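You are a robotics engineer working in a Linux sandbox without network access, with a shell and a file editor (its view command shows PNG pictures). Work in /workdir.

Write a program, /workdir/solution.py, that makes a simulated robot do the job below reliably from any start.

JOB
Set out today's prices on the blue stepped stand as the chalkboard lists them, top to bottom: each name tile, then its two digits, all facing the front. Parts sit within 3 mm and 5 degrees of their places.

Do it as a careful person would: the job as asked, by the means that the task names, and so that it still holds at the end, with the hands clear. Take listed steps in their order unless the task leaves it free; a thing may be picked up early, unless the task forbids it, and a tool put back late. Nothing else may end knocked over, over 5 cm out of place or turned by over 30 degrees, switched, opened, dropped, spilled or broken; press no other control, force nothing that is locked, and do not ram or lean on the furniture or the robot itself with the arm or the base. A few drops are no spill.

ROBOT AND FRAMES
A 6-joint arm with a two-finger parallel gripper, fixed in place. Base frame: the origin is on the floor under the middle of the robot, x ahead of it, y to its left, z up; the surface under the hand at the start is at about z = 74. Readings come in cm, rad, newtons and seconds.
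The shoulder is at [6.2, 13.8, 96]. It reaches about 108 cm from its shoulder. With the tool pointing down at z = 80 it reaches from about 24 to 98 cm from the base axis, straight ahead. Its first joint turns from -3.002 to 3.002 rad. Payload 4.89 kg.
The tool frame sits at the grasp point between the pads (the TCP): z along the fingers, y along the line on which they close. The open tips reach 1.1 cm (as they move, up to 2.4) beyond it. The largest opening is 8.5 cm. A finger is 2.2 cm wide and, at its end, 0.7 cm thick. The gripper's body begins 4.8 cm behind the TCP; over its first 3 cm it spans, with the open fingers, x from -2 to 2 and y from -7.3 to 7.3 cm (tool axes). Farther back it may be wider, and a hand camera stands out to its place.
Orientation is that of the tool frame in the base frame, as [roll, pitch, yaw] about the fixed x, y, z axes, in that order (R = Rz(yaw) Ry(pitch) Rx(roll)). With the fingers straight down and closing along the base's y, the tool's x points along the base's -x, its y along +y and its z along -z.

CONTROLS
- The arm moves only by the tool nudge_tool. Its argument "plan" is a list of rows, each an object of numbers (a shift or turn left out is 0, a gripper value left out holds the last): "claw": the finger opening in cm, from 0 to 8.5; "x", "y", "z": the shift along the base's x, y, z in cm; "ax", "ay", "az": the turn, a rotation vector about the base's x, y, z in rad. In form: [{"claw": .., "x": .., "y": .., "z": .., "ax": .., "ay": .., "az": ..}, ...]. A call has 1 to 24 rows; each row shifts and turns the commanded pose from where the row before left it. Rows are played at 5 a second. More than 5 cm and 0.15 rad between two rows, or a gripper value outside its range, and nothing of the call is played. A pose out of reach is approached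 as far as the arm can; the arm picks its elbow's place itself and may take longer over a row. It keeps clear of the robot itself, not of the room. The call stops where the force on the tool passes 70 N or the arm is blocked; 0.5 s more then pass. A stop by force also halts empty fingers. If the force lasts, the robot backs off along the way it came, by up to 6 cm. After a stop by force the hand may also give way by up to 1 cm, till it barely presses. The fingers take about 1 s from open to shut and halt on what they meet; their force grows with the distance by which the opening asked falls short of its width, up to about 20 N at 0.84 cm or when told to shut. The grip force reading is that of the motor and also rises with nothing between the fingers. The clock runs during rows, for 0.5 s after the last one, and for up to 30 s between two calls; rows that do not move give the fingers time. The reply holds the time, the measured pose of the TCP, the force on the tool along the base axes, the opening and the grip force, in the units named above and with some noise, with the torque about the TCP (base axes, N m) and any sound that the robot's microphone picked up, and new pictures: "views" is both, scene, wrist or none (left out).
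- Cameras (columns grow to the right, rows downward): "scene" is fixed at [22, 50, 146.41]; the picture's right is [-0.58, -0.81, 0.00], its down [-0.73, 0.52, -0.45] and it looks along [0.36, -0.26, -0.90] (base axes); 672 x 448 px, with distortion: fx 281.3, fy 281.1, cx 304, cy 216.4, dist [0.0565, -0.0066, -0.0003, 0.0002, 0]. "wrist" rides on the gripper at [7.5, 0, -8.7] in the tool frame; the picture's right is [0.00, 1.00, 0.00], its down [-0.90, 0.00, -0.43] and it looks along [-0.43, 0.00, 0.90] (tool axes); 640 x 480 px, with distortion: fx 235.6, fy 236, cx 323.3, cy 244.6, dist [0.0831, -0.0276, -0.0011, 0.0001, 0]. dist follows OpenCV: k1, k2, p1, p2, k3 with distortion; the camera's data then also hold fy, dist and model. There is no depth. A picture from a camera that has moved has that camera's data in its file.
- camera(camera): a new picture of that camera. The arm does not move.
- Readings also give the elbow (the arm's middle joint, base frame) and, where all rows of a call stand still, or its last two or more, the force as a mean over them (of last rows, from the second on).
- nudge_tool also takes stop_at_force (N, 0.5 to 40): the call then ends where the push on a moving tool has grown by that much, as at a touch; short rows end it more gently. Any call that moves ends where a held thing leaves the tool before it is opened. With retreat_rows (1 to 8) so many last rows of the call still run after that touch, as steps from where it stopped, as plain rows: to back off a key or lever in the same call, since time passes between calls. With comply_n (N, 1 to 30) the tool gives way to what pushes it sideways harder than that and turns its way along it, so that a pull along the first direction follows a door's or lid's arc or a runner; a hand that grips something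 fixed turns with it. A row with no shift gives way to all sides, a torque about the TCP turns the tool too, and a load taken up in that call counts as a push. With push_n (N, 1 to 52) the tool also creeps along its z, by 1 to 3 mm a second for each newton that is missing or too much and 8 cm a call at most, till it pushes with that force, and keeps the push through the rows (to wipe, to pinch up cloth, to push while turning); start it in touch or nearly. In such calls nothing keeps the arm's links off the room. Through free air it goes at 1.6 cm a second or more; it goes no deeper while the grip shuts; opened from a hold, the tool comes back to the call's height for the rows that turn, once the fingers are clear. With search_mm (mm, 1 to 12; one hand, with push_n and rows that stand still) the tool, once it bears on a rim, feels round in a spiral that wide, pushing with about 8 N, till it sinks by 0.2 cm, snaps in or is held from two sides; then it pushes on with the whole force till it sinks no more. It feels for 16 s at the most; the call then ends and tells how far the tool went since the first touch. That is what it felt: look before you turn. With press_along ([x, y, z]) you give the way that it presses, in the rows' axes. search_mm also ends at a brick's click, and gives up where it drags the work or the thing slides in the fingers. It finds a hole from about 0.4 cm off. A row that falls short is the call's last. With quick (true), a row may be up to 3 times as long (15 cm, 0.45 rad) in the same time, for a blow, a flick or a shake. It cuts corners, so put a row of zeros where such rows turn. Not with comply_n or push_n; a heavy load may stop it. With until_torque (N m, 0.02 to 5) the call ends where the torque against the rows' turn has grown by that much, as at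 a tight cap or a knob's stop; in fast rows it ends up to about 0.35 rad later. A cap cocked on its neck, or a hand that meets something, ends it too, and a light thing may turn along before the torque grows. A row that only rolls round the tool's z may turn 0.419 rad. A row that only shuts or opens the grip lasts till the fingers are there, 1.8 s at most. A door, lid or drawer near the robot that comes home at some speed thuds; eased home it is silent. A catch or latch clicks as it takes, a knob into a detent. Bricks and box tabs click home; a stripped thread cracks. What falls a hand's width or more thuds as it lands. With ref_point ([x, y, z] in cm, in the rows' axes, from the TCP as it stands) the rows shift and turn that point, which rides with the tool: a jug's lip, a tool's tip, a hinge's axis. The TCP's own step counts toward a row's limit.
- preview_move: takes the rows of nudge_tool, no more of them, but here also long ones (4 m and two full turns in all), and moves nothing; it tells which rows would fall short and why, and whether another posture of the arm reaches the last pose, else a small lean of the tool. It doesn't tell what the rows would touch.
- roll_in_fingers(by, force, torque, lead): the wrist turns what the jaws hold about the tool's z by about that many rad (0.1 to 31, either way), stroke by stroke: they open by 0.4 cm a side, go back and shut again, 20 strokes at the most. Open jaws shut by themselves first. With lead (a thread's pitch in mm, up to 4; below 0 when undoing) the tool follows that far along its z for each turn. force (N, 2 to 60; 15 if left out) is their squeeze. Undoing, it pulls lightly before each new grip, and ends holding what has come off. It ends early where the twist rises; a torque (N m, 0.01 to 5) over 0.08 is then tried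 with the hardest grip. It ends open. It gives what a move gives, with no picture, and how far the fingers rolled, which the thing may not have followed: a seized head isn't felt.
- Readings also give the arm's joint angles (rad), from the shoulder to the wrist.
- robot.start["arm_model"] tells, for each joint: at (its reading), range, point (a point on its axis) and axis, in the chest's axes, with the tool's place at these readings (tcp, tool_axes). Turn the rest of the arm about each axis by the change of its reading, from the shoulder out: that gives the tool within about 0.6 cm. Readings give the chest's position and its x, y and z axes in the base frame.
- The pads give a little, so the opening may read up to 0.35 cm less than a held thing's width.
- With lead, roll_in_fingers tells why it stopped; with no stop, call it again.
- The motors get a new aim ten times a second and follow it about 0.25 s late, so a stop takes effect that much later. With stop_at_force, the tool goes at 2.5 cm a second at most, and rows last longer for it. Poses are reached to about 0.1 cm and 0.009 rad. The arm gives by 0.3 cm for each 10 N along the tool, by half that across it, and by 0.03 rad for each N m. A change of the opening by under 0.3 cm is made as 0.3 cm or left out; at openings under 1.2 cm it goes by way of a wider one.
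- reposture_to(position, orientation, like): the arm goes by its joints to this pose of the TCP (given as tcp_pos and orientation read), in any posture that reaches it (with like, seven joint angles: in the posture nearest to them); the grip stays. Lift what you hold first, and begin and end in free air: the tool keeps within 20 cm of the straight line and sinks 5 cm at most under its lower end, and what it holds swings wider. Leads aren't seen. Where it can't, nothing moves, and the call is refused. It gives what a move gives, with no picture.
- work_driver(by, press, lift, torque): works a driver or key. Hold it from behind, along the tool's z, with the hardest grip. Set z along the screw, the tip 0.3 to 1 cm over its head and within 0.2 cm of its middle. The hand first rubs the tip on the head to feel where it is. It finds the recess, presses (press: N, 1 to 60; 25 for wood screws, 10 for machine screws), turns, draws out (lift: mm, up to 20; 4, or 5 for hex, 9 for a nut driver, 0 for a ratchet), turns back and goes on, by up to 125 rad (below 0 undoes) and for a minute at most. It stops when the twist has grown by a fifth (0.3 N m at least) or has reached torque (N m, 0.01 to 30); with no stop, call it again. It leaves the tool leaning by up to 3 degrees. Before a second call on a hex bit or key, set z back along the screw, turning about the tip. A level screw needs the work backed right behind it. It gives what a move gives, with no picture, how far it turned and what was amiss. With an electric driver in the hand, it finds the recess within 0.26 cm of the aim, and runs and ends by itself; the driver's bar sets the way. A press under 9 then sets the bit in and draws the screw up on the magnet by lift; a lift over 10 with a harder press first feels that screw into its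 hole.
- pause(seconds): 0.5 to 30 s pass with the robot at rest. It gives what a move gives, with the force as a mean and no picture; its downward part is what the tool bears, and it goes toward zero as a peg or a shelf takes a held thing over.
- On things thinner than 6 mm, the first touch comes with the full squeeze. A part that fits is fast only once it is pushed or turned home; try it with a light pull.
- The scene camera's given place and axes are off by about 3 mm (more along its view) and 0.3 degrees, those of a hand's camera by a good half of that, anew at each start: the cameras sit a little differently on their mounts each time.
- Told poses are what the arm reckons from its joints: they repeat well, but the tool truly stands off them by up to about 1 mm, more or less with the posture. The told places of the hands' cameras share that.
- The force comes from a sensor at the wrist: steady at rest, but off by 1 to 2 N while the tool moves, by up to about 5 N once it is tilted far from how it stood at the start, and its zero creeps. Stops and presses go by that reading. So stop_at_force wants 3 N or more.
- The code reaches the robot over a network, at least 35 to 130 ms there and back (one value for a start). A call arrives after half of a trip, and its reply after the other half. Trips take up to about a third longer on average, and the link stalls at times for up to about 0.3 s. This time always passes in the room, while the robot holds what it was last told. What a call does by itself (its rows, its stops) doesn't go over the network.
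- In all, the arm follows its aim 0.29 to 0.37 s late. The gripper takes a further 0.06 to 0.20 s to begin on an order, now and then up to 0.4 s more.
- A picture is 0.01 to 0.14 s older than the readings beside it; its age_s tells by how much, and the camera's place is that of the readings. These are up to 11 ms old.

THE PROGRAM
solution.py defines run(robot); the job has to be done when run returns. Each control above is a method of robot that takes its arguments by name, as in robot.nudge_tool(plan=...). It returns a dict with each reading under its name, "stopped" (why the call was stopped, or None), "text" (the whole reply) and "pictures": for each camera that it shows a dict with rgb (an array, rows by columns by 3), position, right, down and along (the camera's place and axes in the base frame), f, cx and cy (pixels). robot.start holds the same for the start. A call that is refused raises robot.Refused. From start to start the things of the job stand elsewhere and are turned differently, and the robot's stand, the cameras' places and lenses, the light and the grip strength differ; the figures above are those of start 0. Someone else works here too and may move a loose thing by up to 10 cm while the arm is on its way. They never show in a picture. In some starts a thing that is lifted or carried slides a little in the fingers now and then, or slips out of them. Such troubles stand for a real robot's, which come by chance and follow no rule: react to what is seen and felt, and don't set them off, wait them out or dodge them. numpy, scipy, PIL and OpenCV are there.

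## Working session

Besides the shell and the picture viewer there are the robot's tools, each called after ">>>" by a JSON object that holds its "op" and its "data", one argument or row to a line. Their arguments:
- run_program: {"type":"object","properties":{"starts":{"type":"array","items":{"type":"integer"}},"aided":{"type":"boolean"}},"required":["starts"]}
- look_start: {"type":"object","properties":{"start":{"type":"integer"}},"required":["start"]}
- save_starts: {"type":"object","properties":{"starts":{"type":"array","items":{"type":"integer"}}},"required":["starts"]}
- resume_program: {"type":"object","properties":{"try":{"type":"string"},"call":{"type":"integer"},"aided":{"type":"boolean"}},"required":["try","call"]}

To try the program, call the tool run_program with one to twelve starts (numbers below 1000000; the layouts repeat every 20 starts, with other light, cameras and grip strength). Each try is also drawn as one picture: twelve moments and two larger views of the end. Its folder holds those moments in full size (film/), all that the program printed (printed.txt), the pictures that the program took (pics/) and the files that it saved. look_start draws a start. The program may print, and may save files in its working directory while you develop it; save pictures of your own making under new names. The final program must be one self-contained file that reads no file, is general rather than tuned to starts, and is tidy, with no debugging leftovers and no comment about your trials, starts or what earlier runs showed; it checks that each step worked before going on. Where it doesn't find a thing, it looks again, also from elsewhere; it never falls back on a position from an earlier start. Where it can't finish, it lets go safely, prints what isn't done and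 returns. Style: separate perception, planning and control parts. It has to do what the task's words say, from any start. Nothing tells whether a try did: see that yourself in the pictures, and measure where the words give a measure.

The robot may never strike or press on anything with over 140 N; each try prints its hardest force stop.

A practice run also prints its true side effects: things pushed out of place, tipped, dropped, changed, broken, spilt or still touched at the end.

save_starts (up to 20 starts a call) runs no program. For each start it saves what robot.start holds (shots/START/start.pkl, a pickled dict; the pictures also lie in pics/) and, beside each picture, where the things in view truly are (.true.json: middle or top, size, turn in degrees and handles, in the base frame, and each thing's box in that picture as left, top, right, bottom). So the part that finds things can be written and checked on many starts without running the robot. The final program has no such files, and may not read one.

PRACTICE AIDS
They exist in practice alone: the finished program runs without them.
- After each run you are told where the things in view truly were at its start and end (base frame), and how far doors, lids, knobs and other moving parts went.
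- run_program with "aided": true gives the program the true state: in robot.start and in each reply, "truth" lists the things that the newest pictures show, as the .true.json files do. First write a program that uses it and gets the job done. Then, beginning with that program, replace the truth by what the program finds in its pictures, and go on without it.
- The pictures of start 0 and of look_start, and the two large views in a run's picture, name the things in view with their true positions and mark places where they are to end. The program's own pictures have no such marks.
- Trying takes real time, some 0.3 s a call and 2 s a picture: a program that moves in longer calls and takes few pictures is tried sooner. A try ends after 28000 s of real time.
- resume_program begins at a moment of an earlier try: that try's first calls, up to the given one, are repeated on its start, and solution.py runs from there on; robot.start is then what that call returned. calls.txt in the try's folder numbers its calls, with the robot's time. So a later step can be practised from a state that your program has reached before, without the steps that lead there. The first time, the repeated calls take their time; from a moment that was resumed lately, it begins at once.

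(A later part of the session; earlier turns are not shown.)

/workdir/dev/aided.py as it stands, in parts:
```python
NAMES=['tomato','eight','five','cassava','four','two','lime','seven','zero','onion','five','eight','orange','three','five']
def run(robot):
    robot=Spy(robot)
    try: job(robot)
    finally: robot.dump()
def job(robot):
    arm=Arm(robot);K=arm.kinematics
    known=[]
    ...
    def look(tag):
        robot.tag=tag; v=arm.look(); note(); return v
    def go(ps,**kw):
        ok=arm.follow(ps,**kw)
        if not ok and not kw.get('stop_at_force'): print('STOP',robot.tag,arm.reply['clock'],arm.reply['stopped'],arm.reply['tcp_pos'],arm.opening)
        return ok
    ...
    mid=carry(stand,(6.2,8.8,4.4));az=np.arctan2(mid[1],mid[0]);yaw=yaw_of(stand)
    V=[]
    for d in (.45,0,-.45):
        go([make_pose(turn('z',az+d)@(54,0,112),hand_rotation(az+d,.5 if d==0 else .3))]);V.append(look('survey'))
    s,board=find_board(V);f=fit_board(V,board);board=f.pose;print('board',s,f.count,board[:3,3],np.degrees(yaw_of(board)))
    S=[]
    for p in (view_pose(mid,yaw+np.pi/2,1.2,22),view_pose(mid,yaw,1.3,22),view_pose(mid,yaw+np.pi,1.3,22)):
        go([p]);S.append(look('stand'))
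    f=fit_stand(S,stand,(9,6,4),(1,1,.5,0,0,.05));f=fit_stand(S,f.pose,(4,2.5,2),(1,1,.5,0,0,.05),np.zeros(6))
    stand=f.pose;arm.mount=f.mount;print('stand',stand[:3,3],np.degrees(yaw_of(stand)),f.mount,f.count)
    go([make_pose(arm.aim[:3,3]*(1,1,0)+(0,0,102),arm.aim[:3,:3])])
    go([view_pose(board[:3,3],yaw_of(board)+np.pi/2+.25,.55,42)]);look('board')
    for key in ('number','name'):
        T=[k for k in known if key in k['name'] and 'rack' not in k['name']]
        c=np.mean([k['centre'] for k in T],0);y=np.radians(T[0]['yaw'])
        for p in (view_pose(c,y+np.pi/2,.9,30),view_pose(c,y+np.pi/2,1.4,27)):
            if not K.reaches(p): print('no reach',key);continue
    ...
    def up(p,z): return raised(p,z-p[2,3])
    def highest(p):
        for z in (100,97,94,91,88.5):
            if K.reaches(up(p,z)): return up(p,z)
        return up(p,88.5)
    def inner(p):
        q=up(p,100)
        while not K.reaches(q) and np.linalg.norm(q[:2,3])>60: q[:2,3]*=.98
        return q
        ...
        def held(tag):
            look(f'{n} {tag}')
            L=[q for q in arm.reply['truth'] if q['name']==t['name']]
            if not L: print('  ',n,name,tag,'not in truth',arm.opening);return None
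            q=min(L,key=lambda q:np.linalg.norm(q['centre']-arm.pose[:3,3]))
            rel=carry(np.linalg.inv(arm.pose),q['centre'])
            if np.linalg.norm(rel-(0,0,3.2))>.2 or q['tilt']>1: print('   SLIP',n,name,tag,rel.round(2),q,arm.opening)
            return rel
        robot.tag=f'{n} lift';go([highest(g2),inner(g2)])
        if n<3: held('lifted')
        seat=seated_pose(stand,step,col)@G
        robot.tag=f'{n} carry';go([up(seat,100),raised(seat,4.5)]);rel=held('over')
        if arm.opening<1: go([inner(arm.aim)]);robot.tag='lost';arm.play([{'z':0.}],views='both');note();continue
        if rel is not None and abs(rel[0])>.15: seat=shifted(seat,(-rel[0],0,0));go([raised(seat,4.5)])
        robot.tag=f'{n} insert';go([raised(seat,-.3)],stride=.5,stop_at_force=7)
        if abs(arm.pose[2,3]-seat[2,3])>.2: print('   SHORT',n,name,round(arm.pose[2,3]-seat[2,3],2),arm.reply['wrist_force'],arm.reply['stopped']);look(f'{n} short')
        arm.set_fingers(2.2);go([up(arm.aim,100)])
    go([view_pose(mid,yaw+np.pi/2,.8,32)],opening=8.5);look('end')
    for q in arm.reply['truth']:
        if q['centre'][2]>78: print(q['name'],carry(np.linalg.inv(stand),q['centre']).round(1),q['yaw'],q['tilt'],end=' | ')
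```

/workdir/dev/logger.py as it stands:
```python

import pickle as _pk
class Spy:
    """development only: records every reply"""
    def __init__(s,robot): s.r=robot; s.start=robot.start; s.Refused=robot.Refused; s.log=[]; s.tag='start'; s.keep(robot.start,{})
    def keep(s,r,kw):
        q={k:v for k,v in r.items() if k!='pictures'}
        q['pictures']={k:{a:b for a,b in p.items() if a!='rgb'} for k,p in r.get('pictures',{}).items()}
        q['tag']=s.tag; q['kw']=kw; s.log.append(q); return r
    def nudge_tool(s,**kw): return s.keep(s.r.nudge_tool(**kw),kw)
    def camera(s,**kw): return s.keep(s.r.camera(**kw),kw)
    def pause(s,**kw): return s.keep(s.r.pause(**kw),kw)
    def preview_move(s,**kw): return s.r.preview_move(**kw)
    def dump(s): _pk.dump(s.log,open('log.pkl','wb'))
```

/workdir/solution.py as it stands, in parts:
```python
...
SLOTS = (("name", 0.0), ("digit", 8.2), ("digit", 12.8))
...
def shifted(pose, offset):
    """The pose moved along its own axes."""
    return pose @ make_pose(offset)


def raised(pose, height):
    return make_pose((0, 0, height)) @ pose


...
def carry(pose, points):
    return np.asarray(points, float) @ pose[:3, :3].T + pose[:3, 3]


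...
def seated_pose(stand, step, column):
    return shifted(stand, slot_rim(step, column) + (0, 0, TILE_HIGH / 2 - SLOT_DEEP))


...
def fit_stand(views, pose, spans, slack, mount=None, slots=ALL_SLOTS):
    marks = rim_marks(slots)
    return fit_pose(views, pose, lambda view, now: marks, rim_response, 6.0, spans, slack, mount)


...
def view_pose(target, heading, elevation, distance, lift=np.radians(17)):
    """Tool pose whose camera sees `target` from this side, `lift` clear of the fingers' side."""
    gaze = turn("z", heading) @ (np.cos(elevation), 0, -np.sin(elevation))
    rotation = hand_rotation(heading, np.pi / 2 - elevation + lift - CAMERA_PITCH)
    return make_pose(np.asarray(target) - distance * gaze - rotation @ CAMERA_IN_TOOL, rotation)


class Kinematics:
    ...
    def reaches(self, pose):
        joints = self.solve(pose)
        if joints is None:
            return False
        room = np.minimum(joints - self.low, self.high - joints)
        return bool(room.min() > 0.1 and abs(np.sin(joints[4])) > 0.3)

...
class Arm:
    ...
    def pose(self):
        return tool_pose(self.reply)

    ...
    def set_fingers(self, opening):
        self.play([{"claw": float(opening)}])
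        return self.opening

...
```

>>> {"op": "run_program", "data": {
  "starts": [0],
  "aided": true
}}

```text
start 0: the program ran to its end; ended at 469 s after 262 calls; force stops 0; side effects: none; picture: runs/007_start0/film.png
truly, at the start (base frame, cm): lime name tile middle [35.7, 71.3, 77.4], turned -54.0 degrees; orange name tile middle [43.3, 60.7, 77.4], turned -54.0 degrees; tomato name tile middle [41.4, 75.3, 77.4], turned -54.0 degrees; onion name tile middle [49.0, 64.8, 77.4], turned -54.0 degrees; cassava name tile middle [54.7, 68.8, 77.4], turned -54.0 degrees; number five tile middle [54.7, 9.0, 77.4], turned -14.0 degrees; number three tile middle [61.1, 7.4, 77.4], turned -14.0 degrees; number zero tile middle [67.4, 5.7, 77.4], turned -14.0 degrees; number eight tile middle [73.8, 4.1, 77.4], turned -14.0 degrees; number two tile middle [56.4, 15.8, 77.4], turned -14.0 degrees; number five tile middle [62.8, 14.2, 77.4], turned -14.0 degrees; number seven tile middle [69.2, 12.5, 77.4], turned -14.0 degrees; number eight tile middle [75.6, 10.9, 77.4], turned -14.0 degrees; number four tile middle [64.5, 20.9, 77.4], turned -14.0 degrees; number five tile middle [70.9, 19.3, 77.4], turned -14.0 degrees; number one tile middle [58.2, 22.6, 77.4], turned -14.0 degrees
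truly, at the end (base frame, cm): lime name tile middle [51.4, 45.8, 83.5], turned -45.0 degrees; orange name tile middle [43.3, 60.7, 77.4], turned -54.0 degrees; tomato name tile middle [41.4, 75.3, 77.4], turned -54.0 degrees; onion name tile middle [49.0, 64.8, 77.4], turned -54.0 degrees; cassava name tile middle [54.7, 68.8, 77.4], turned -54.0 degrees; number five tile middle [54.7, 9.0, 77.4], turned -14.0 degrees; number three tile middle [61.1, 7.4, 77.4], turned -14.0 degrees; number zero tile middle [67.4, 5.7, 77.4], turned -14.0 degrees; number eight tile middle [73.8, 4.1, 77.4], turned -14.0 degrees; number two tile middle [60.4, 36.9, 82.8], turned -45.0 degrees; number five tile middle [62.8, 14.2, 77.4], turned -14.0 degrees; number four tile middle [64.5, 20.9, 77.4], turned -14.0 degrees; number one tile middle [58.2, 22.6, 77.4], turned -14.0 degrees; number tile rack middle [66.0, 13.3, 74.8], turned -14.0 degrees; chalkboard middle [91.8, 38.0, 89.4], turned -51.0 degrees; produce tile rack middle [45.2, 70.0, 74.8], turned -54.0 degrees
he tool changed by as much as was aske 297.5
      redo tcp [0.01 0.   0.28] tile [-0.04  0.    3.2 ] 1 F [-0.1  0.6  0.1]  302.1
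   two comply (0, 0) tcp [0.01 0.01 0.05] tile [-0.04  0.    3.2 ] 0 F [ 0.3  0.7 -2.3]  311.9
   two comply (0, 0.12) tcp [0.03 0.05 0.09] tile [-0.04  0.    3.2 ] 0 F [ 0.5  1.1 -2.4]  321.6
   two comply (0, -0.22) tcp [-0.04 -0.12  0.16] tile [ 0.03 -0.07  3.2 ] 1 F [-0.4  0.7 -3.2]  331.4
   two comply (0.15, 0) tcp [-0.    0.07  0.17] tile [-0.04  0.    3.2 ] 0 F [-0.6  1.1 -2.4]  342.2
   two comply (-0.15, 0) tcp [-0.08  0.02  0.17] tile [-0.11  0.07  3.2 ] 0 F [-0.6  1.2 -3. ]  352.1
   two comply (0.25, 0.15) tcp [ 0.17  0.16 -1.24] tile [0.1  0.15 1.8 ] 0 F [-0.6  1.  -1.2] stopped in row 12: the force on the tool changed by as much as was ask 360.7
      redo tcp [0.01 0.   0.14] tile [-0.04  0.    3.2 ] 0 F [-0.7  1.6 -1.7]  365.3
   two search (0, 0) tcp [0.04 0.17 0.02] tile [-0.04  0.15  3.2 ] 2 F [0.4 0.4 0.9] stopped in row 4: it sank and bears again, or is held from two sides;  380.1
      stopped in row 4: it sank and bears again, or is held from two sides; the commanded pose is now the measured one
   two search (0, 0.12) tcp [-0.11 -0.14  0.01] tile [-0.11 -0.07  3.2 ] 1 F [0.7 0.7 1.2] stopped in row 4: it sank and bears again, or is held from two sides;  395.1
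      stopped in row 4: it sank and bears again, or is held from two sides; the commanded pose is now the measured one
   two search (0, -0.22) tcp [ 0.07 -0.05  0.01] tile [-0.04  0.    3.2 ] 0 F [0.2 0.9 0.9] stopped in row 4: it sank and bears again, or is held from two sides;  407.5
      stopped in row 4: it sank and bears again, or is held from two sides; the commanded pose is now the measured one
   two search (0.15, 0) tcp [-0.01  0.05  0.02] tile [-0.04  0.    3.2 ] 0 F [0.5 0.6 0.9] stopped in row 4: it sank and bears again, or is held from two sides;  420.5
      stopped in row 4: it sank and bears again, or is held from two sides; the commanded pose is now the measured one
   two search (-0.15, 0) tcp [-0.17 -0.08  0.06] tile [-0.11 -0.07  3.2 ] 0 F [ 2.2  2.9 -3.1]  446.1
      chest axes: [[1.0, 0.0, 0.0001], [0.0, 1.0, 0.0001], [-0.0001, -0.0001, 1.0]]
   two search (0.25, 0.15) tcp [0.04 0.06 0.26] tile [-0.04  0.    3.2 ] 1 F [0.8 0.2 0.1] stopped in row 4: it sank and bears again, or is held from two sides;  458.4
      stopped in row 4: it sank and bears again, or is held from two sides; the commanded pose is now the measured one
```

```bash
cd /workdir; cat $(ls -d runs/*_start0 | tail -1)/printed.txt | sed 's/stopped in row \([0-9]*\): the force on the tool changed by as much as was.* /F\1 /' | cut -c1-220
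```

```text
   lime plain (0, 0) tcp [-0.14 -0.02 -0.05] tile [-0.04 -0.07  3.2 ] 1 F [-4.8  0.  -7.2]  16.9
   lime plain (0, 0.12) tcp [0.08 0.07 0.37] tile [-0.04  0.07  3.2 ] 0 F [-1.6 -2.6 -5.5]  25.6
   lime plain (0, -0.22) tcp [-0.06 -0.09  0.25] tile [-0.04 -0.07  3.2 ] 0 F [-0.5  2.2 -6.3]  35.1
   lime plain (0.15, 0) tcp [ 0.16 -0.05 -0.28] tile [0.17 0.   2.5 ] 9 F [-0.3  0.6 -0.4] F10 44.0
   lime plain (-0.15, 0) tcp [-0.09  0.01  0.05] tile [0.03 0.   2.5 ] 8 F [-0.2  1.1 -5.9]  53.0
   lime plain (0.25, 0.15) tcp [0.17 0.06 0.25] tile [0.1  0.07 2.5 ] 8 F [-2.7 -2.  -5.5]  61.9
   lime comply (0, 0) tcp [0.06 0.06 0.38] tile [0.1  0.07 2.5 ] 9 F [-0.2 -0.6 -3. ]  72.4
   lime comply (0, 0.12) tcp [0.01 0.07 0.08] tile [0.1  0.07 2.5 ] 9 F [-0.3  0.  -2.5]  82.3
   lime comply (0, -0.22) tcp [ 0.08 -0.2  -0.48] tile [ 0.1  -0.21  1.8 ] 1 F [-0.7 -0.6  0. ] F17 92.3
      redo tcp [-0.07  0.    0.36] tile [-0.04  0.07  2.6 ] 1 F [-3.6 -0.6 -0.5]  96.8
   lime comply (0.15, 0) tcp [ 0.14 -0.05 -0.04] tile [-0.04 -0.07  3.2 ] 0 F [-1.3  1.1 -3.9]  107.0
   lime comply (-0.15, 0) tcp [-0.05  0.07  0.18] tile [-0.11  0.    3.2 ] 0 F [ 0.1  0.2 -2.9]  117.2
   lime comply (0.25, 0.15) tcp [ 0.21  0.14 -1.27] tile [0.1  0.22 1.8 ] 0 F [-0.2 -0.1 -0.8] F12 126.4
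      redo tcp [-0.01 -0.01  0.15] tile [-0.11  0.    3.2 ] 0 F [-0.4 -0.8 -2.9]  131.0
   lime search (0, 0) tcp [ 0.1  -0.1   0.03] tile [-0.04 -0.07  3.2 ] 0 F [-1.1  0.4 -0.1] stopped in row 4: it sank and bears again, or is held from two sides;  145.7
      stopped in row 4: it sank and bears again, or is held from two sides; the commanded pose is now the measured one
   lime search (0, 0.12) tcp [-0.12 -0.06  0.05] tile [-0.18 -0.07  3.2 ] 0 F [ 1.2  0.8 -0.1] stopped in row 4: it sank and bears again, or is held from two sides;  159.3
      stopped in row 4: it sank and bears again, or is held from two sides; the commanded pose is now the measured one
   lime search (0, -0.22) tcp [ 0.12 -0.09  0.05] tile [-0.04 -0.07  3.2 ] 0 F [0.  0.  0.6] stopped in row 4: it sank and bears again, or is held from two sides;  172.6
      stopped in row 4: it sank and bears again, or is held from two sides; the commanded pose is now the measured one
   lime search (0.15, 0) tcp [0.01 0.   0.06] tile [0.03 0.   3.2 ] 0 F [ 0.8 -0.   0.6] stopped in row 4: it sank and bears again, or is held from two sides;  183.4
      stopped in row 4: it sank and bears again, or is held from two sides; the commanded pose is now the measured one
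   lime search (-0.15, 0) tcp [ 0.03 -0.07  0.07] tile [-0.04 -0.07  3.2 ] 0 F [ 0.1  0.2 -0.2] stopped in row 4: it sank and bears again, or is held from two sides;  197.9
      stopped in row 4: it sank and bears again, or is held from two sides; the commanded pose is now the measured one
   lime search (0.25, 0.15) tcp [-0.07 -0.14 -0.61] tile [ 0.1  -0.07  2.5 ] 9 F [0.  0.1 1.1] stopped in row 4: it sank and bears again, or is held from two sides;  220.8
      stopped in row 4: it sank and bears again, or is held from two sides; the commanded pose is now the measured one
      redo tcp [-0.02 -0.06 -0.62] tile [ 0.1  -0.07  2.5 ] 9 F [0.4 0.4 0.3] F10 225.3
   two plain (0, 0) tcp [ 0.01 -0.    0.04] tile [-0.04  0.    3.2 ] 0 F [-3.7  1.5 -4.6]  246.2
   two plain (0, 0.12) tcp [0.09 0.08 0.25] tile [0.03 0.07 3.2 ] 0 F [-1.3 -1.  -4.9]  255.2
   two plain (0, -0.22) tcp [-0.04 -0.25 -1.02] tile [-0.11 -0.21  1.8 ] 0 F [-0.1  0.4 -0.6] F8 263.4
      redo tcp [-0.04  0.03  0.3 ] tile [-0.04  0.    3.1 ] 0 F [-0.2 -0.4  0.7]  268.0
   two plain (0.15, 0) tcp [ 0.14  0.06 -1.39] tile [0.17 0.07 1.8 ] 0 F [-0.3  0.6  0.4] F8 275.8
      redo tcp [-0.01  0.04 -0.01] tile [-0.04  0.    3.2 ] 0 F [-3.   1.7 -6.7]  280.3
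   two plain (-0.15, 0) tcp [-0.1   0.02 -0.01] tile [-0.11  0.07  3.2 ] 0 F [ 0.4  1.6 -6.1]  289.1
   two plain (0.25, 0.15) tcp [ 0.2   0.18 -1.1 ] tile [0.1  0.15 1.8 ] 1 F [ 0.2  0.2 -0.4] F8 297.5
      redo tcp [0.01 0.   0.28] tile [-0.04  0.    3.2 ] 1 F [-0.1  0.6  0.1]  302.1
   two comply (0, 0) tcp [0.01 0.01 0.05] tile [-0.04  0.    3.2 ] 0 F [ 0.3  0.7 -2.3]  311.9
   two comply (0, 0.12) tcp [0.03 0.05 0.09] tile [-0.04  0.    3.2 ] 0 F [ 0.5  1.1 -2.4]  321.6
   two comply (0, -0.22) tcp [-0.04 -0.12  0.16] tile [ 0.03 -0.07  3.2 ] 1 F [-0.4  0.7 -3.2]  331.4
   two comply (0.15, 0) tcp [-0.    0.07  0.17] tile [-0.04  0.    3.2 ] 0 F [-0.6  1.1 -2.4]  342.2
   two comply (-0.15, 0) tcp [-0.08  0.02  0.17] tile [-0.11  0.07  3.2 ] 0 F [-0.6  1.2 -3. ]  352.1
   two comply (0.25, 0.15) tcp [ 0.17  0.16 -1.24] tile [0.1  0.15 1.8 ] 0 F [-0.6  1.  -1.2] F12 360.7
      redo tcp [0.01 0.   0.14] tile [-0.04  0.    3.2 ] 0 F [-0.7  1.6 -1.7]  365.3
   two search (0, 0) tcp [0.04 0.17 0.02] tile [-0.04  0.15  3.2 ] 2 F [0.4 0.4 0.9] stopped in row 4: it sank and bears again, or is held from two sides;  380.1
      stopped in row 4: it sank and bears again, or is held from two sides; the commanded pose is now the measured one
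   two search (0, 0.12) tcp [-0.11 -0.14  0.01] tile [-0.11 -0.07  3.2 ] 1 F [0.7 0.7 1.2] stopped in row 4: it sank and bears again, or is held from two sides;  395.1
      stopped in row 4: it sank and bears again, or is held from two sides; the commanded pose is now the measured one
   two search (0, -0.22) tcp [ 0.07 -0.05  0.01] tile [-0.04  0.    3.2 ] 0 F [0.2 0.9 0.9] stopped in row 4: it sank and bears again, or is held from two sides;  407.5
      stopped in row 4: it sank and bears again, or is held from two sides; the commanded pose is now the measured one
   two search (0.15, 0) tcp [-0.01  0.05  0.02] tile [-0.04  0.    3.2 ] 0 F [0.5 0.6 0.9] stopped in row 4: it sank and bears again, or is held from two sides;  420.5
      stopped in row 4: it sank and bears again, or is held from two sides; the commanded pose is now the measured one
   two search (-0.15, 0) tcp [-0.17 -0.08  0.06] tile [-0.11 -0.07  3.2 ] 0 F [ 2.2  2.9 -3.1]  446.1
      chest axes: [[1.0, 0.0, 0.0001], [0.0, 1.0, 0.0001], [-0.0001, -0.0001, 1.0]]
   two search (0.25, 0.15) tcp [0.04 0.06 0.26] tile [-0.04  0.    3.2 ] 1 F [0.8 0.2 0.1] stopped in row 4: it sank and bears again, or is held from two sides;  458.4
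      stopped in row 4: it sank and bears again, or is held from two sides; the commanded pose is now the measured one
```

```bash
cd /workdir; python3 - <<'EOF'
s=open('dev/aided.py').read()
s=s.replace("f=fit_stand(S,stand,(9,6,4),(1,1,.5,0,0,.05));f=fit_stand(S,f.pose,(4,2.5,2),(1,1,.5,0,0,.05),np.zeros(6))",
"f=fit_stand(S,stand,(9,6,4),(1,1,.5,0,0,.05));f.pose[2,3]=77.28;f=fit_stand(S,f.pose,(6,4,2.5,2),(1,1,0,0,0,.05),np.zeros(6))")
i=s.index("        robot.tag=f'{n} lift'");j=s.index("    go([view_pose(mid,yaw+np.pi/2,.8,32)]")
s=s[:i]+'''        seat=seated_pose(stand,step,col)@G
        front=up(shifted(stand,(SLOTS[col][1],-8,0))@G,88.5)
        robot.tag=f'{n} carry';t0=arm.reply['clock']
        def lost(stage):
            p=arm.pose[:3,3].copy()
            arm.set_fingers(8.5);go([highest(arm.aim)]);a=np.arctan2(p[1],p[0])
            go([view_pose((p[0],p[1],77),a,1.25,28)]);look(f'{n} lost')
            L=[q for q in arm.reply['truth'] if q['name']==t['name'] and (q['tilt']>1 or abs(q['centre'][2]-77.4)>.1 and q['centre'][2]<78.2)] or [q for q in arm.reply['truth'] if q['name']==t['name']]
            print('   DROP',n,name,stage,'dt',round(arm.reply['clock']-t0,1),'tcp in stand',carry(np.linalg.inv(stand),p).round(1),'from pick',(p-g2[:3,3]).round(1),[(q['centre'],carry(np.linalg.inv(stand),q['centre']).round(1).tolist(),q['yaw'],q['tilt']) for q in L])
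            if L:
                c=min(L,key=lambda q:np.linalg.norm(q['centre']-p))['centre']
                for h in (-1.2,1.2):
                    v=view_pose(c,a+h,1.15,24)
                    if K.reaches(v): go([v]);look(f'{n} lost')
            go([inner(arm.aim)])
        go([up(g2,88.5),front,raised(seat,5)])
        if arm.opening<1: lost('carry');continue
        rel=held('over')
        if arm.opening<1: lost('over');continue
        if rel is None: rel=np.array([0,0,3.2])
        seat=shifted(seat,(-rel[0] if abs(rel[0])>.2 else 0,0,3.2-rel[2] if abs(rel[2]-3.2)>.2 else 0))
        go([raised(seat,2.4)],stride=1.);held('low')
        for off in ((0,0),(.1,0),(-.1,0),(0,.12),(0,-.12),(0,0)):
            if arm.opening<1: break
            s=shifted(seat,(*off,0))
            if off!=(0,0): go([raised(arm.aim,1),raised(s,2.4)])
            robot.tag=f'{n} insert';go([raised(s,-.2)],stride=.5,stop_at_force=6)
            if arm.pose[2,3]-seat[2,3]<.3: break
            print('   SHORT',n,name,off,round(arm.pose[2,3]-seat[2,3],2));look(f'{n} short')
        if arm.opening<1: lost('insert');continue
        arm.set_fingers(2.2);go([raised(arm.aim,5)]);look(f'{n} placed');go([up(arm.aim,100)])
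'''+s[j:]
s=s.replace("if q['centre'][2]>78: print(q['name'],carry(np.linalg.inv(stand),q['centre']).round(1),q['yaw'],q['tilt'],end=' | ')","if q['tilt']>1: print(q['name'],carry(np.linalg.inv(stand),q['centre']).round(1),q['yaw'],q['tilt'],end=' | ')")
s=s.replace("def run(robot):\n    robot=Spy(robot)\n    try: job(robot)\n    finally: robot.dump()","def run(robot):\n    import contextlib\n    robot=Spy(robot)\n    with open('out.txt','w') as o, contextlib.redirect_stdout(o):\n        try: job(robot)\n        finally: robot.dump()")
open('dev/aided.py','w').write(s)
EOF
cat src/*.py dev/logger.py dev/aided.py > solution.py; python3 -c "import solution"
```

```text
(no output)
```

>>> {"op": "run_program", "data": {
  "starts": [1,2,3,4,5,6],
  "aided": true
}}

```text
start 1: the program ran to its end; ended at 397 s after 228 calls; force stops 0; side effects: none; picture: runs/008_start1/film.png
truly, at the start (base frame, cm): lime name tile middle [57.9, 22.3, 77.4], turned -82.0 degrees; orange name tile middle [59.7, 9.5, 77.4], turned -82.0 degrees; tomato name tile middle [64.8, 23.3, 77.4], turned -82.0 degrees; onion name tile middle [66.6, 10.4, 77.4], turned -82.0 degrees; cassava name tile middle [73.6, 11.4, 77.4], turned -82.0 degrees; number five tile middle [51.0, -31.3, 77.4], turned -111.0 degrees; number three tile middle [48.7, -37.5, 77.4], turned -111.0 degrees; number zero tile middle [46.4, -43.6, 77.4], turned -111.0 degrees; number eight tile middle [44.1, -49.8, 77.4], turned -111.0 degrees; number two tile middle [57.6, -33.8, 77.4], turned -111.0 degrees; number five tile middle [55.3, -39.9, 77.4], turned -111.0 degrees; number seven tile middle [52.9, -46.1, 77.4], turned -111.0 degrees; number eight tile middle [50.6, -52.3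, 77.4], turned -111.0 degrees; number four tile middle [61.8, -42.4, 77.4], turned -111.0 degrees; number five tile middle [59.5, -48.6, 77.4], turned -111.0 degrees; number tile rack middle [54.1, -43.0, 74.8], turned -111.0 degrees
truly, at the end (base frame, cm): lime name tile middle [63.8, -8.7, 82.8], turned -90.0 degrees; orange name tile middle [55.0, -8.8, 78.4], turned -90.0 degrees; tomato name tile middle [72.6, -8.9, 87.2], turned -90.0 degrees; onion name tile middle [59.4, -8.9, 80.6], turned -90.0 degrees; cassava name tile middle [68.2, -8.8, 85.0], turned -90.0 degrees; number five tile middle [72.6, -21.6, 87.2], turned -91.0 degrees; number three tile middle [55.0, -16.9, 78.4], turned -90.0 degrees; number zero tile middle [63.8, -21.6, 82.8], turned -90.0 degrees; number eight tile middle [72.6, -17.1, 87.2], turned -91.0 degrees; number two tile middle [68.2, -21.6, 85.0], turned -90.0 degrees; number five tile middle [59.4, -17.0, 80.6], turned -91.0 degrees; number seven tile middle [63.8, -17.0, 82.8], turned -91.0 degrees; number eight tile middle [59.4, -21.6, 80.6], turned -91.0 degrees; number four tile middle [68.2, -17.0, 85.0], turned -91.0 degrees; number five tile middle [55.0, -21.5, 78.4], turned -90.0 degrees; number one tile middle [64.1, -36.2, 77.4], turned -111.0 degrees

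start 2: the program ran to its end; ended at 625 s after 421 calls; force stops 1, the hardest at 70 N; side effects: none; picture: runs/008_start2/film.png
truly, at the start (base frame, cm): lime name tile middle [33.4, 59.9, 77.4], turned -36.0 degrees; orange name tile middle [44.0, 52.4, 77.4], turned -36.0 degrees; tomato name tile middle [37.5, 65.6, 77.4], turned -36.0 degrees; onion name tile middle [48.1, 58.1, 77.4], turned -36.0 degrees; cassava name tile middle [52.1, 63.7, 77.4], turned -36.0 degrees; number five tile middle [60.9, 9.1, 77.4], turned -23.0 degrees; number three tile middle [66.9, 6.6, 77.4], turned -23.0 degrees; number zero tile middle [73.0, 4.0, 77.4], turned -23.0 degrees; number eight tile middle [79.1, 1.4, 77.4], turned -23.0 degrees; number two tile middle [63.6, 15.6, 77.4], turned -23.0 degrees; number five tile middle [69.7, 13.0, 77.4], turned -23.0 degrees; number seven tile middle [75.7, 10.4, 77.4], turned -23.0 degrees; number eight tile middle [81.8, 7.8, 77.4], turned -23.0 degrees; number four tile middle [72.4, 19.4, 77.4], turned -23.0 degrees; number five tile middle [78.5, 16.8, 77.4], turned -23.0 degrees; cabbage name tile middle [41.6, 71.3, 77.4], turned -36.0 degrees
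truly, at the end (base frame, cm): lime name tile middle [54.6, 42.7, 83.5], turned -44.0 degrees; orange name tile middle [48.0, 36.9, 79.2], turned -45.0 degrees; tomato name tile middle [60.4, 49.4, 88.0], turned -45.0 degrees; onion name tile middle [51.8, 39.3, 81.3], turned -45.0 degrees; cassava name tile middle [57.0, 46.5, 85.8], turned -45.0 degrees; number five tile middle [72.0, 38.0, 87.6], turned 24.0 degrees; number three tile middle [53.8, 31.3, 79.8], turned -45.0 degrees; number zero tile middle [65.3, 31.7, 83.2], turned 28.0 degrees; number eight tile middle [69.3, 44.9, 75.8], turned 134.0 degrees; number two tile middle [68.4, 34.7, 85.4], turned -125.0 degrees; number five tile middle [59.1, 31.6, 81.0], turned -99.0 degrees; number seven tile middle [58.7, 35.6, 82.8], turned -32.0 degrees; number eight tile middle [81.8, 7.8, 77.4], turned -23.0 degrees; number four tile middle [77.2, 25.2, 74.7], turned -149.0 degrees; number five tile middle [59.1, 25.9, 78.8], turned 34.0 degrees; number one tile middle [66.3, 22.0, 77.4], turned -23.0 degrees

start 3: the program ran to its end; ended at 405 s after 225 calls; force stops 0; side effects: none; picture: runs/008_start3/film.png
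truly, at the start (base frame, cm): lime name tile middle [30.1, 51.7, 77.4], turned -47.0 degrees; orange name tile middle [39.0, 42.2, 77.4], turned -47.0 degrees; tomato name tile middle [35.3, 56.5, 77.4], turned -47.0 degrees; onion name tile middle [44.1, 46.9, 77.4], turned -47.0 degrees; cassava name tile middle [49.2, 51.7, 77.4], turned -47.0 degrees; number five tile middle [70.3, 12.9, 77.4], turned -77.0 degrees; number three tile middle [71.8, 6.5, 77.4], turned -77.0 degrees; number zero tile middle [73.4, 0.0, 77.4], turned -77.0 degrees; number eight tile middle [74.9, -6.4, 77.4], turned -77.0 degrees; number two tile middle [77.1, 14.5, 77.4], turned -77.0 degrees; number five tile middle [78.7, 8.1, 77.4], turned -77.0 degrees; number seven tile middle [80.2, 1.7, 77.4], turned -77.0 degrees; number eight tile middle [81.7, -4.8, 77.4], turned -77.0 degrees; number four tile middle [85.5, 9.7, 77.4], turned -77.0 degrees; number five tile middle [87.0, 3.3, 77.4], turned -77.0 degrees
truly, at the end (base frame, cm): lime name tile middle [58.5, 38.9, 82.8], turned -45.0 degrees; orange name tile middle [52.2, 32.7, 78.4], turned -45.0 degrees; tomato name tile middle [46.6, 27.9, 76.8], turned -43.0 degrees; onion name tile middle [55.3, 35.8, 80.6], turned -45.0 degrees; cassava name tile middle [61.5, 42.0, 85.0], turned -45.0 degrees; number five tile middle [73.6, 36.1, 87.2], turned -45.0 degrees; number three tile middle [58.0, 26.8, 78.4], turned -45.0 degrees; number zero tile middle [67.4, 29.9, 82.8], turned -45.0 degrees; number eight tile middle [70.4, 39.3, 87.2], turned -45.0 degrees; number two tile middle [70.6, 32.9, 85.0], turned -45.0 degrees; number five tile middle [82.6, 9.5, 76.3], turned -51.0 degrees; number seven tile middle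 [64.2, 33.1, 82.8], turned -46.0 degrees; number four tile middle [67.3, 36.2, 85.0], turned -45.0 degrees; number five tile middle [61.2, 23.6, 78.4], turned -45.0 degrees; produce tile rack middle [39.7, 51.7, 74.8], turned -47.0 degrees; number one tile middle [83.9, 16.1, 77.4], turned -77.0 degrees

start 4: the program ran to its end; ended at 599 s after 431 calls; force stops 0; side effects: none; picture: runs/008_start4/film.png
truly, at the start (base frame, cm): lime name tile middle [29.0, 59.7, 77.4], turned -58.0 degrees; orange name tile middle [35.9, 48.6, 77.4], turned -58.0 degrees; tomato name tile middle [35.0, 63.3, 77.4], turned -58.0 degrees; onion name tile middle [41.8, 52.3, 77.4], turned -58.0 degrees; cassava name tile middle [47.8, 55.9, 77.4], turned -58.0 degrees; number five tile middle [74.4, 18.2, 77.4], turned -52.0 degrees; number three tile middle [78.5, 13.0, 77.4], turned -52.0 degrees; number zero tile middle [82.5, 7.7, 77.4], turned -52.0 degrees; number eight tile middle [86.5, 2.5, 77.4], turned -52.0 degrees; number two tile middle [80.0, 22.5, 77.4], turned -52.0 degrees; number five tile middle [84.0, 17.3, 77.4], turned -52.0 degrees; number seven tile middle [88.0, 12.0, 77.4], turned -52.0 degrees; number eight tile middle [92.1, 6.8, 77.4], turned -52.0 degrees; number four tile middle [89.5, 21.5, 77.4], turned -52.0 degrees; number five tile middle [93.6, 16.3, 77.4], turned -52.0 degrees
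truly, at the end (base frame, cm): lime name tile middle [61.4, 43.0, 83.5], turned -45.0 degrees; orange name tile middle [55.1, 36.9, 79.2], turned -45.0 degrees; tomato name tile middle [67.7, 49.2, 87.9], turned -45.0 degrees; onion name tile middle [58.4, 39.8, 81.3], turned -46.0 degrees; cassava name tile middle [64.5, 46.1, 85.7], turned -45.0 degrees; number five tile middle [77.6, 39.2, 87.2], turned -45.0 degrees; number three tile middle [64.4, 27.6, 78.4], turned 135.0 degrees; number zero tile middle [68.9, 33.2, 84.2], turned -36.0 degrees; number eight tile middle [83.5, 52.7, 74.7], turned -122.0 degrees; number two tile middle [72.1, 36.4, 86.4], turned -39.0 degrees; number five tile middle [65.1, 33.1, 80.6], turned -45.0 degrees; number seven tile middle [68.2, 36.2, 82.8], turned -45.0 degrees; number eight tile middle [92.1, 6.8, 77.4], turned -52.0 degrees; number four tile middle [71.3, 39.3, 85.0], turned -45.0 degrees; number five tile middle [63.2, 26.6, 79.8], turned -44.0 degrees; number one tile middle [85.5, 26.8, 77.4], turned -52.0 degrees

start 5: the program ran to its end; ended at 661 s after 447 calls; force stops 0; side effects: none; picture: runs/008_start5/film.png
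truly, at the start (base frame, cm): lime name tile middle [45.0, 10.2, 77.4], turned -76.0 degrees; orange name tile middle [48.2, -2.4, 77.4], turned -76.0 degrees; tomato name tile middle [51.8, 12.0, 77.4], turned -76.0 degrees; onion name tile middle [55.0, -0.6, 77.4], turned -76.0 degrees; cassava name tile middle [61.8, 1.1, 77.4], turned -76.0 degrees; number five tile middle [51.7, -42.9, 77.4], turned -97.0 degrees; number three tile middle [50.9, -49.5, 77.4], turned -97.0 degrees; number zero tile middle [50.0, -56.0, 77.4], turned -97.0 degrees; number eight tile middle [49.2, -62.6, 77.4], turned -97.0 degrees; number two tile middle [58.7, -43.8, 77.4], turned -97.0 degrees; number five tile middle [57.8, -50.3, 77.4], turned -97.0 degrees; number seven tile middle [57.0, -56.9, 77.4], turned -97.0 degrees; number eight tile middle [56.2, -63.4, 77.4], turned -97.0 degrees; number four tile middle [64.8, -51.2, 77.4], turned -97.0 degrees; number five tile middle [63.9, -57.8, 77.4], turned -97.0 degrees; number tile rack middle [57.4, -53.6, 74.8], turned -97.0 degrees
truly, at the end (base frame, cm): lime name tile middle [63.8, -13.8, 83.5], turned -90.0 degrees; orange name tile middle [55.0, -14.1, 79.1], turned -89.0 degrees; tomato name tile middle [72.6, -14.2, 87.9], turned -90.0 degrees; onion name tile middle [59.4, -14.2, 81.3], turned -90.0 degrees; cassava name tile middle [68.2, -14.1, 85.7], turned -90.0 degrees; number five tile middle [72.6, -26.1, 87.7], turned -90.0 degrees; number three tile middle [55.0, -21.7, 79.1], turned -89.0 degrees; number zero tile middle [63.8, -26.1, 83.2], turned -90.0 degrees; number eight tile middle [72.6, -21.7, 87.9], turned -90.0 degrees; number two tile middle [68.2, -26.2, 85.5], turned -89.0 degrees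; number five tile middle [59.4, -21.6, 81.3], turned -90.0 degrees; number seven tile middle [63.8, -21.4, 83.4], turned -90.0 degrees; number eight tile middle [59.4, -26.2, 81.1], turned -90.0 degrees; number four tile middle [68.3, -21.7, 85.7], turned -90.0 degrees; number five tile middle [55.0, -26.2, 78.9], turned -89.0 degrees; number one tile middle [65.6, -44.7, 77.4], turned -97.0 degrees

start 6: the program ran to its end; ended at 624 s after 435 calls; force stops 0; side effects: none; picture: runs/008_start6/film.png
truly, at the start (base frame, cm): lime name tile middle [65.7, 20.2, 77.4], turned -58.0 degrees; orange name tile middle [72.6, 9.1, 77.4], turned -58.0 degrees; tomato name tile middle [71.6, 23.9, 77.4], turned -58.0 degrees; onion name tile middle [78.5, 12.8, 77.4], turned -58.0 degrees; cassava name tile middle [84.5, 16.6, 77.4], turned -58.0 degrees; number five tile middle [46.3, -31.0, 77.4], turned -67.0 degrees; number three tile middle [48.8, -37.1, 77.4], turned -67.0 degrees; number zero tile middle [51.4, -43.2, 77.4], turned -67.0 degrees; number eight tile middle [53.9, -49.3, 77.4], turned -67.0 degrees; number two tile middle [52.8, -28.3, 77.4], turned -67.0 degrees; number five tile middle [55.3, -34.4, 77.4], turned -67.0 degrees; number seven tile middle [57.9, -40.5, 77.4], turned -67.0 degrees; number eight tile middle [60.4, -46.6, 77.4], turned -67.0 degrees; number four tile middle [61.8, -31.7, 77.4], turned -67.0 degrees; number five tile middle [64.3, -37.8, 77.4], turned -67.0 degrees; number tile rack middle [56.6, -37.5, 74.8], turned -67.0 degrees
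truly, at the end (base frame, cm): lime name tile middle [63.8, -6.0, 83.7], turned -89.0 degrees; orange name tile middle [46.2, 0.1, 74.7], turned -20.0 degrees; tomato name tile middle [72.6, -5.7, 88.1], turned -90.0 degrees; onion name tile middle [59.4, -3.8, 80.6], turned -90.0 degrees; cassava name tile middle [68.2, -3.8, 85.7], turned -90.0 degrees; number five tile middle [72.7, -19.4, 88.6], turned -90.0 degrees; number three tile middle [55.0, -18.7, 78.8], turned 169.0 degrees; number zero tile middle [63.9, -19.2, 84.2], turned -90.0 degrees; number eight tile middle [72.5, -14.8, 88.6], turned -89.0 degrees; number two tile middle [68.3, -19.2, 86.4], turned -90.0 degrees; number five tile middle [59.5, -14.7, 82.0], turned -90.0 degrees; number seven tile middle [63.9, -14.6, 84.2], turned -90.0 degrees; number eight tile middle [59.5, -19.2, 82.0], turned -90.0 degrees; number four tile middle [68.4, -14.5, 86.4], turned -90.0 degrees; number five tile middle [55.1, -19.2, 83.4], turned -90.0 degrees; number one tile middle [59.2, -25.6, 77.4], turned -67.0 degrees
```

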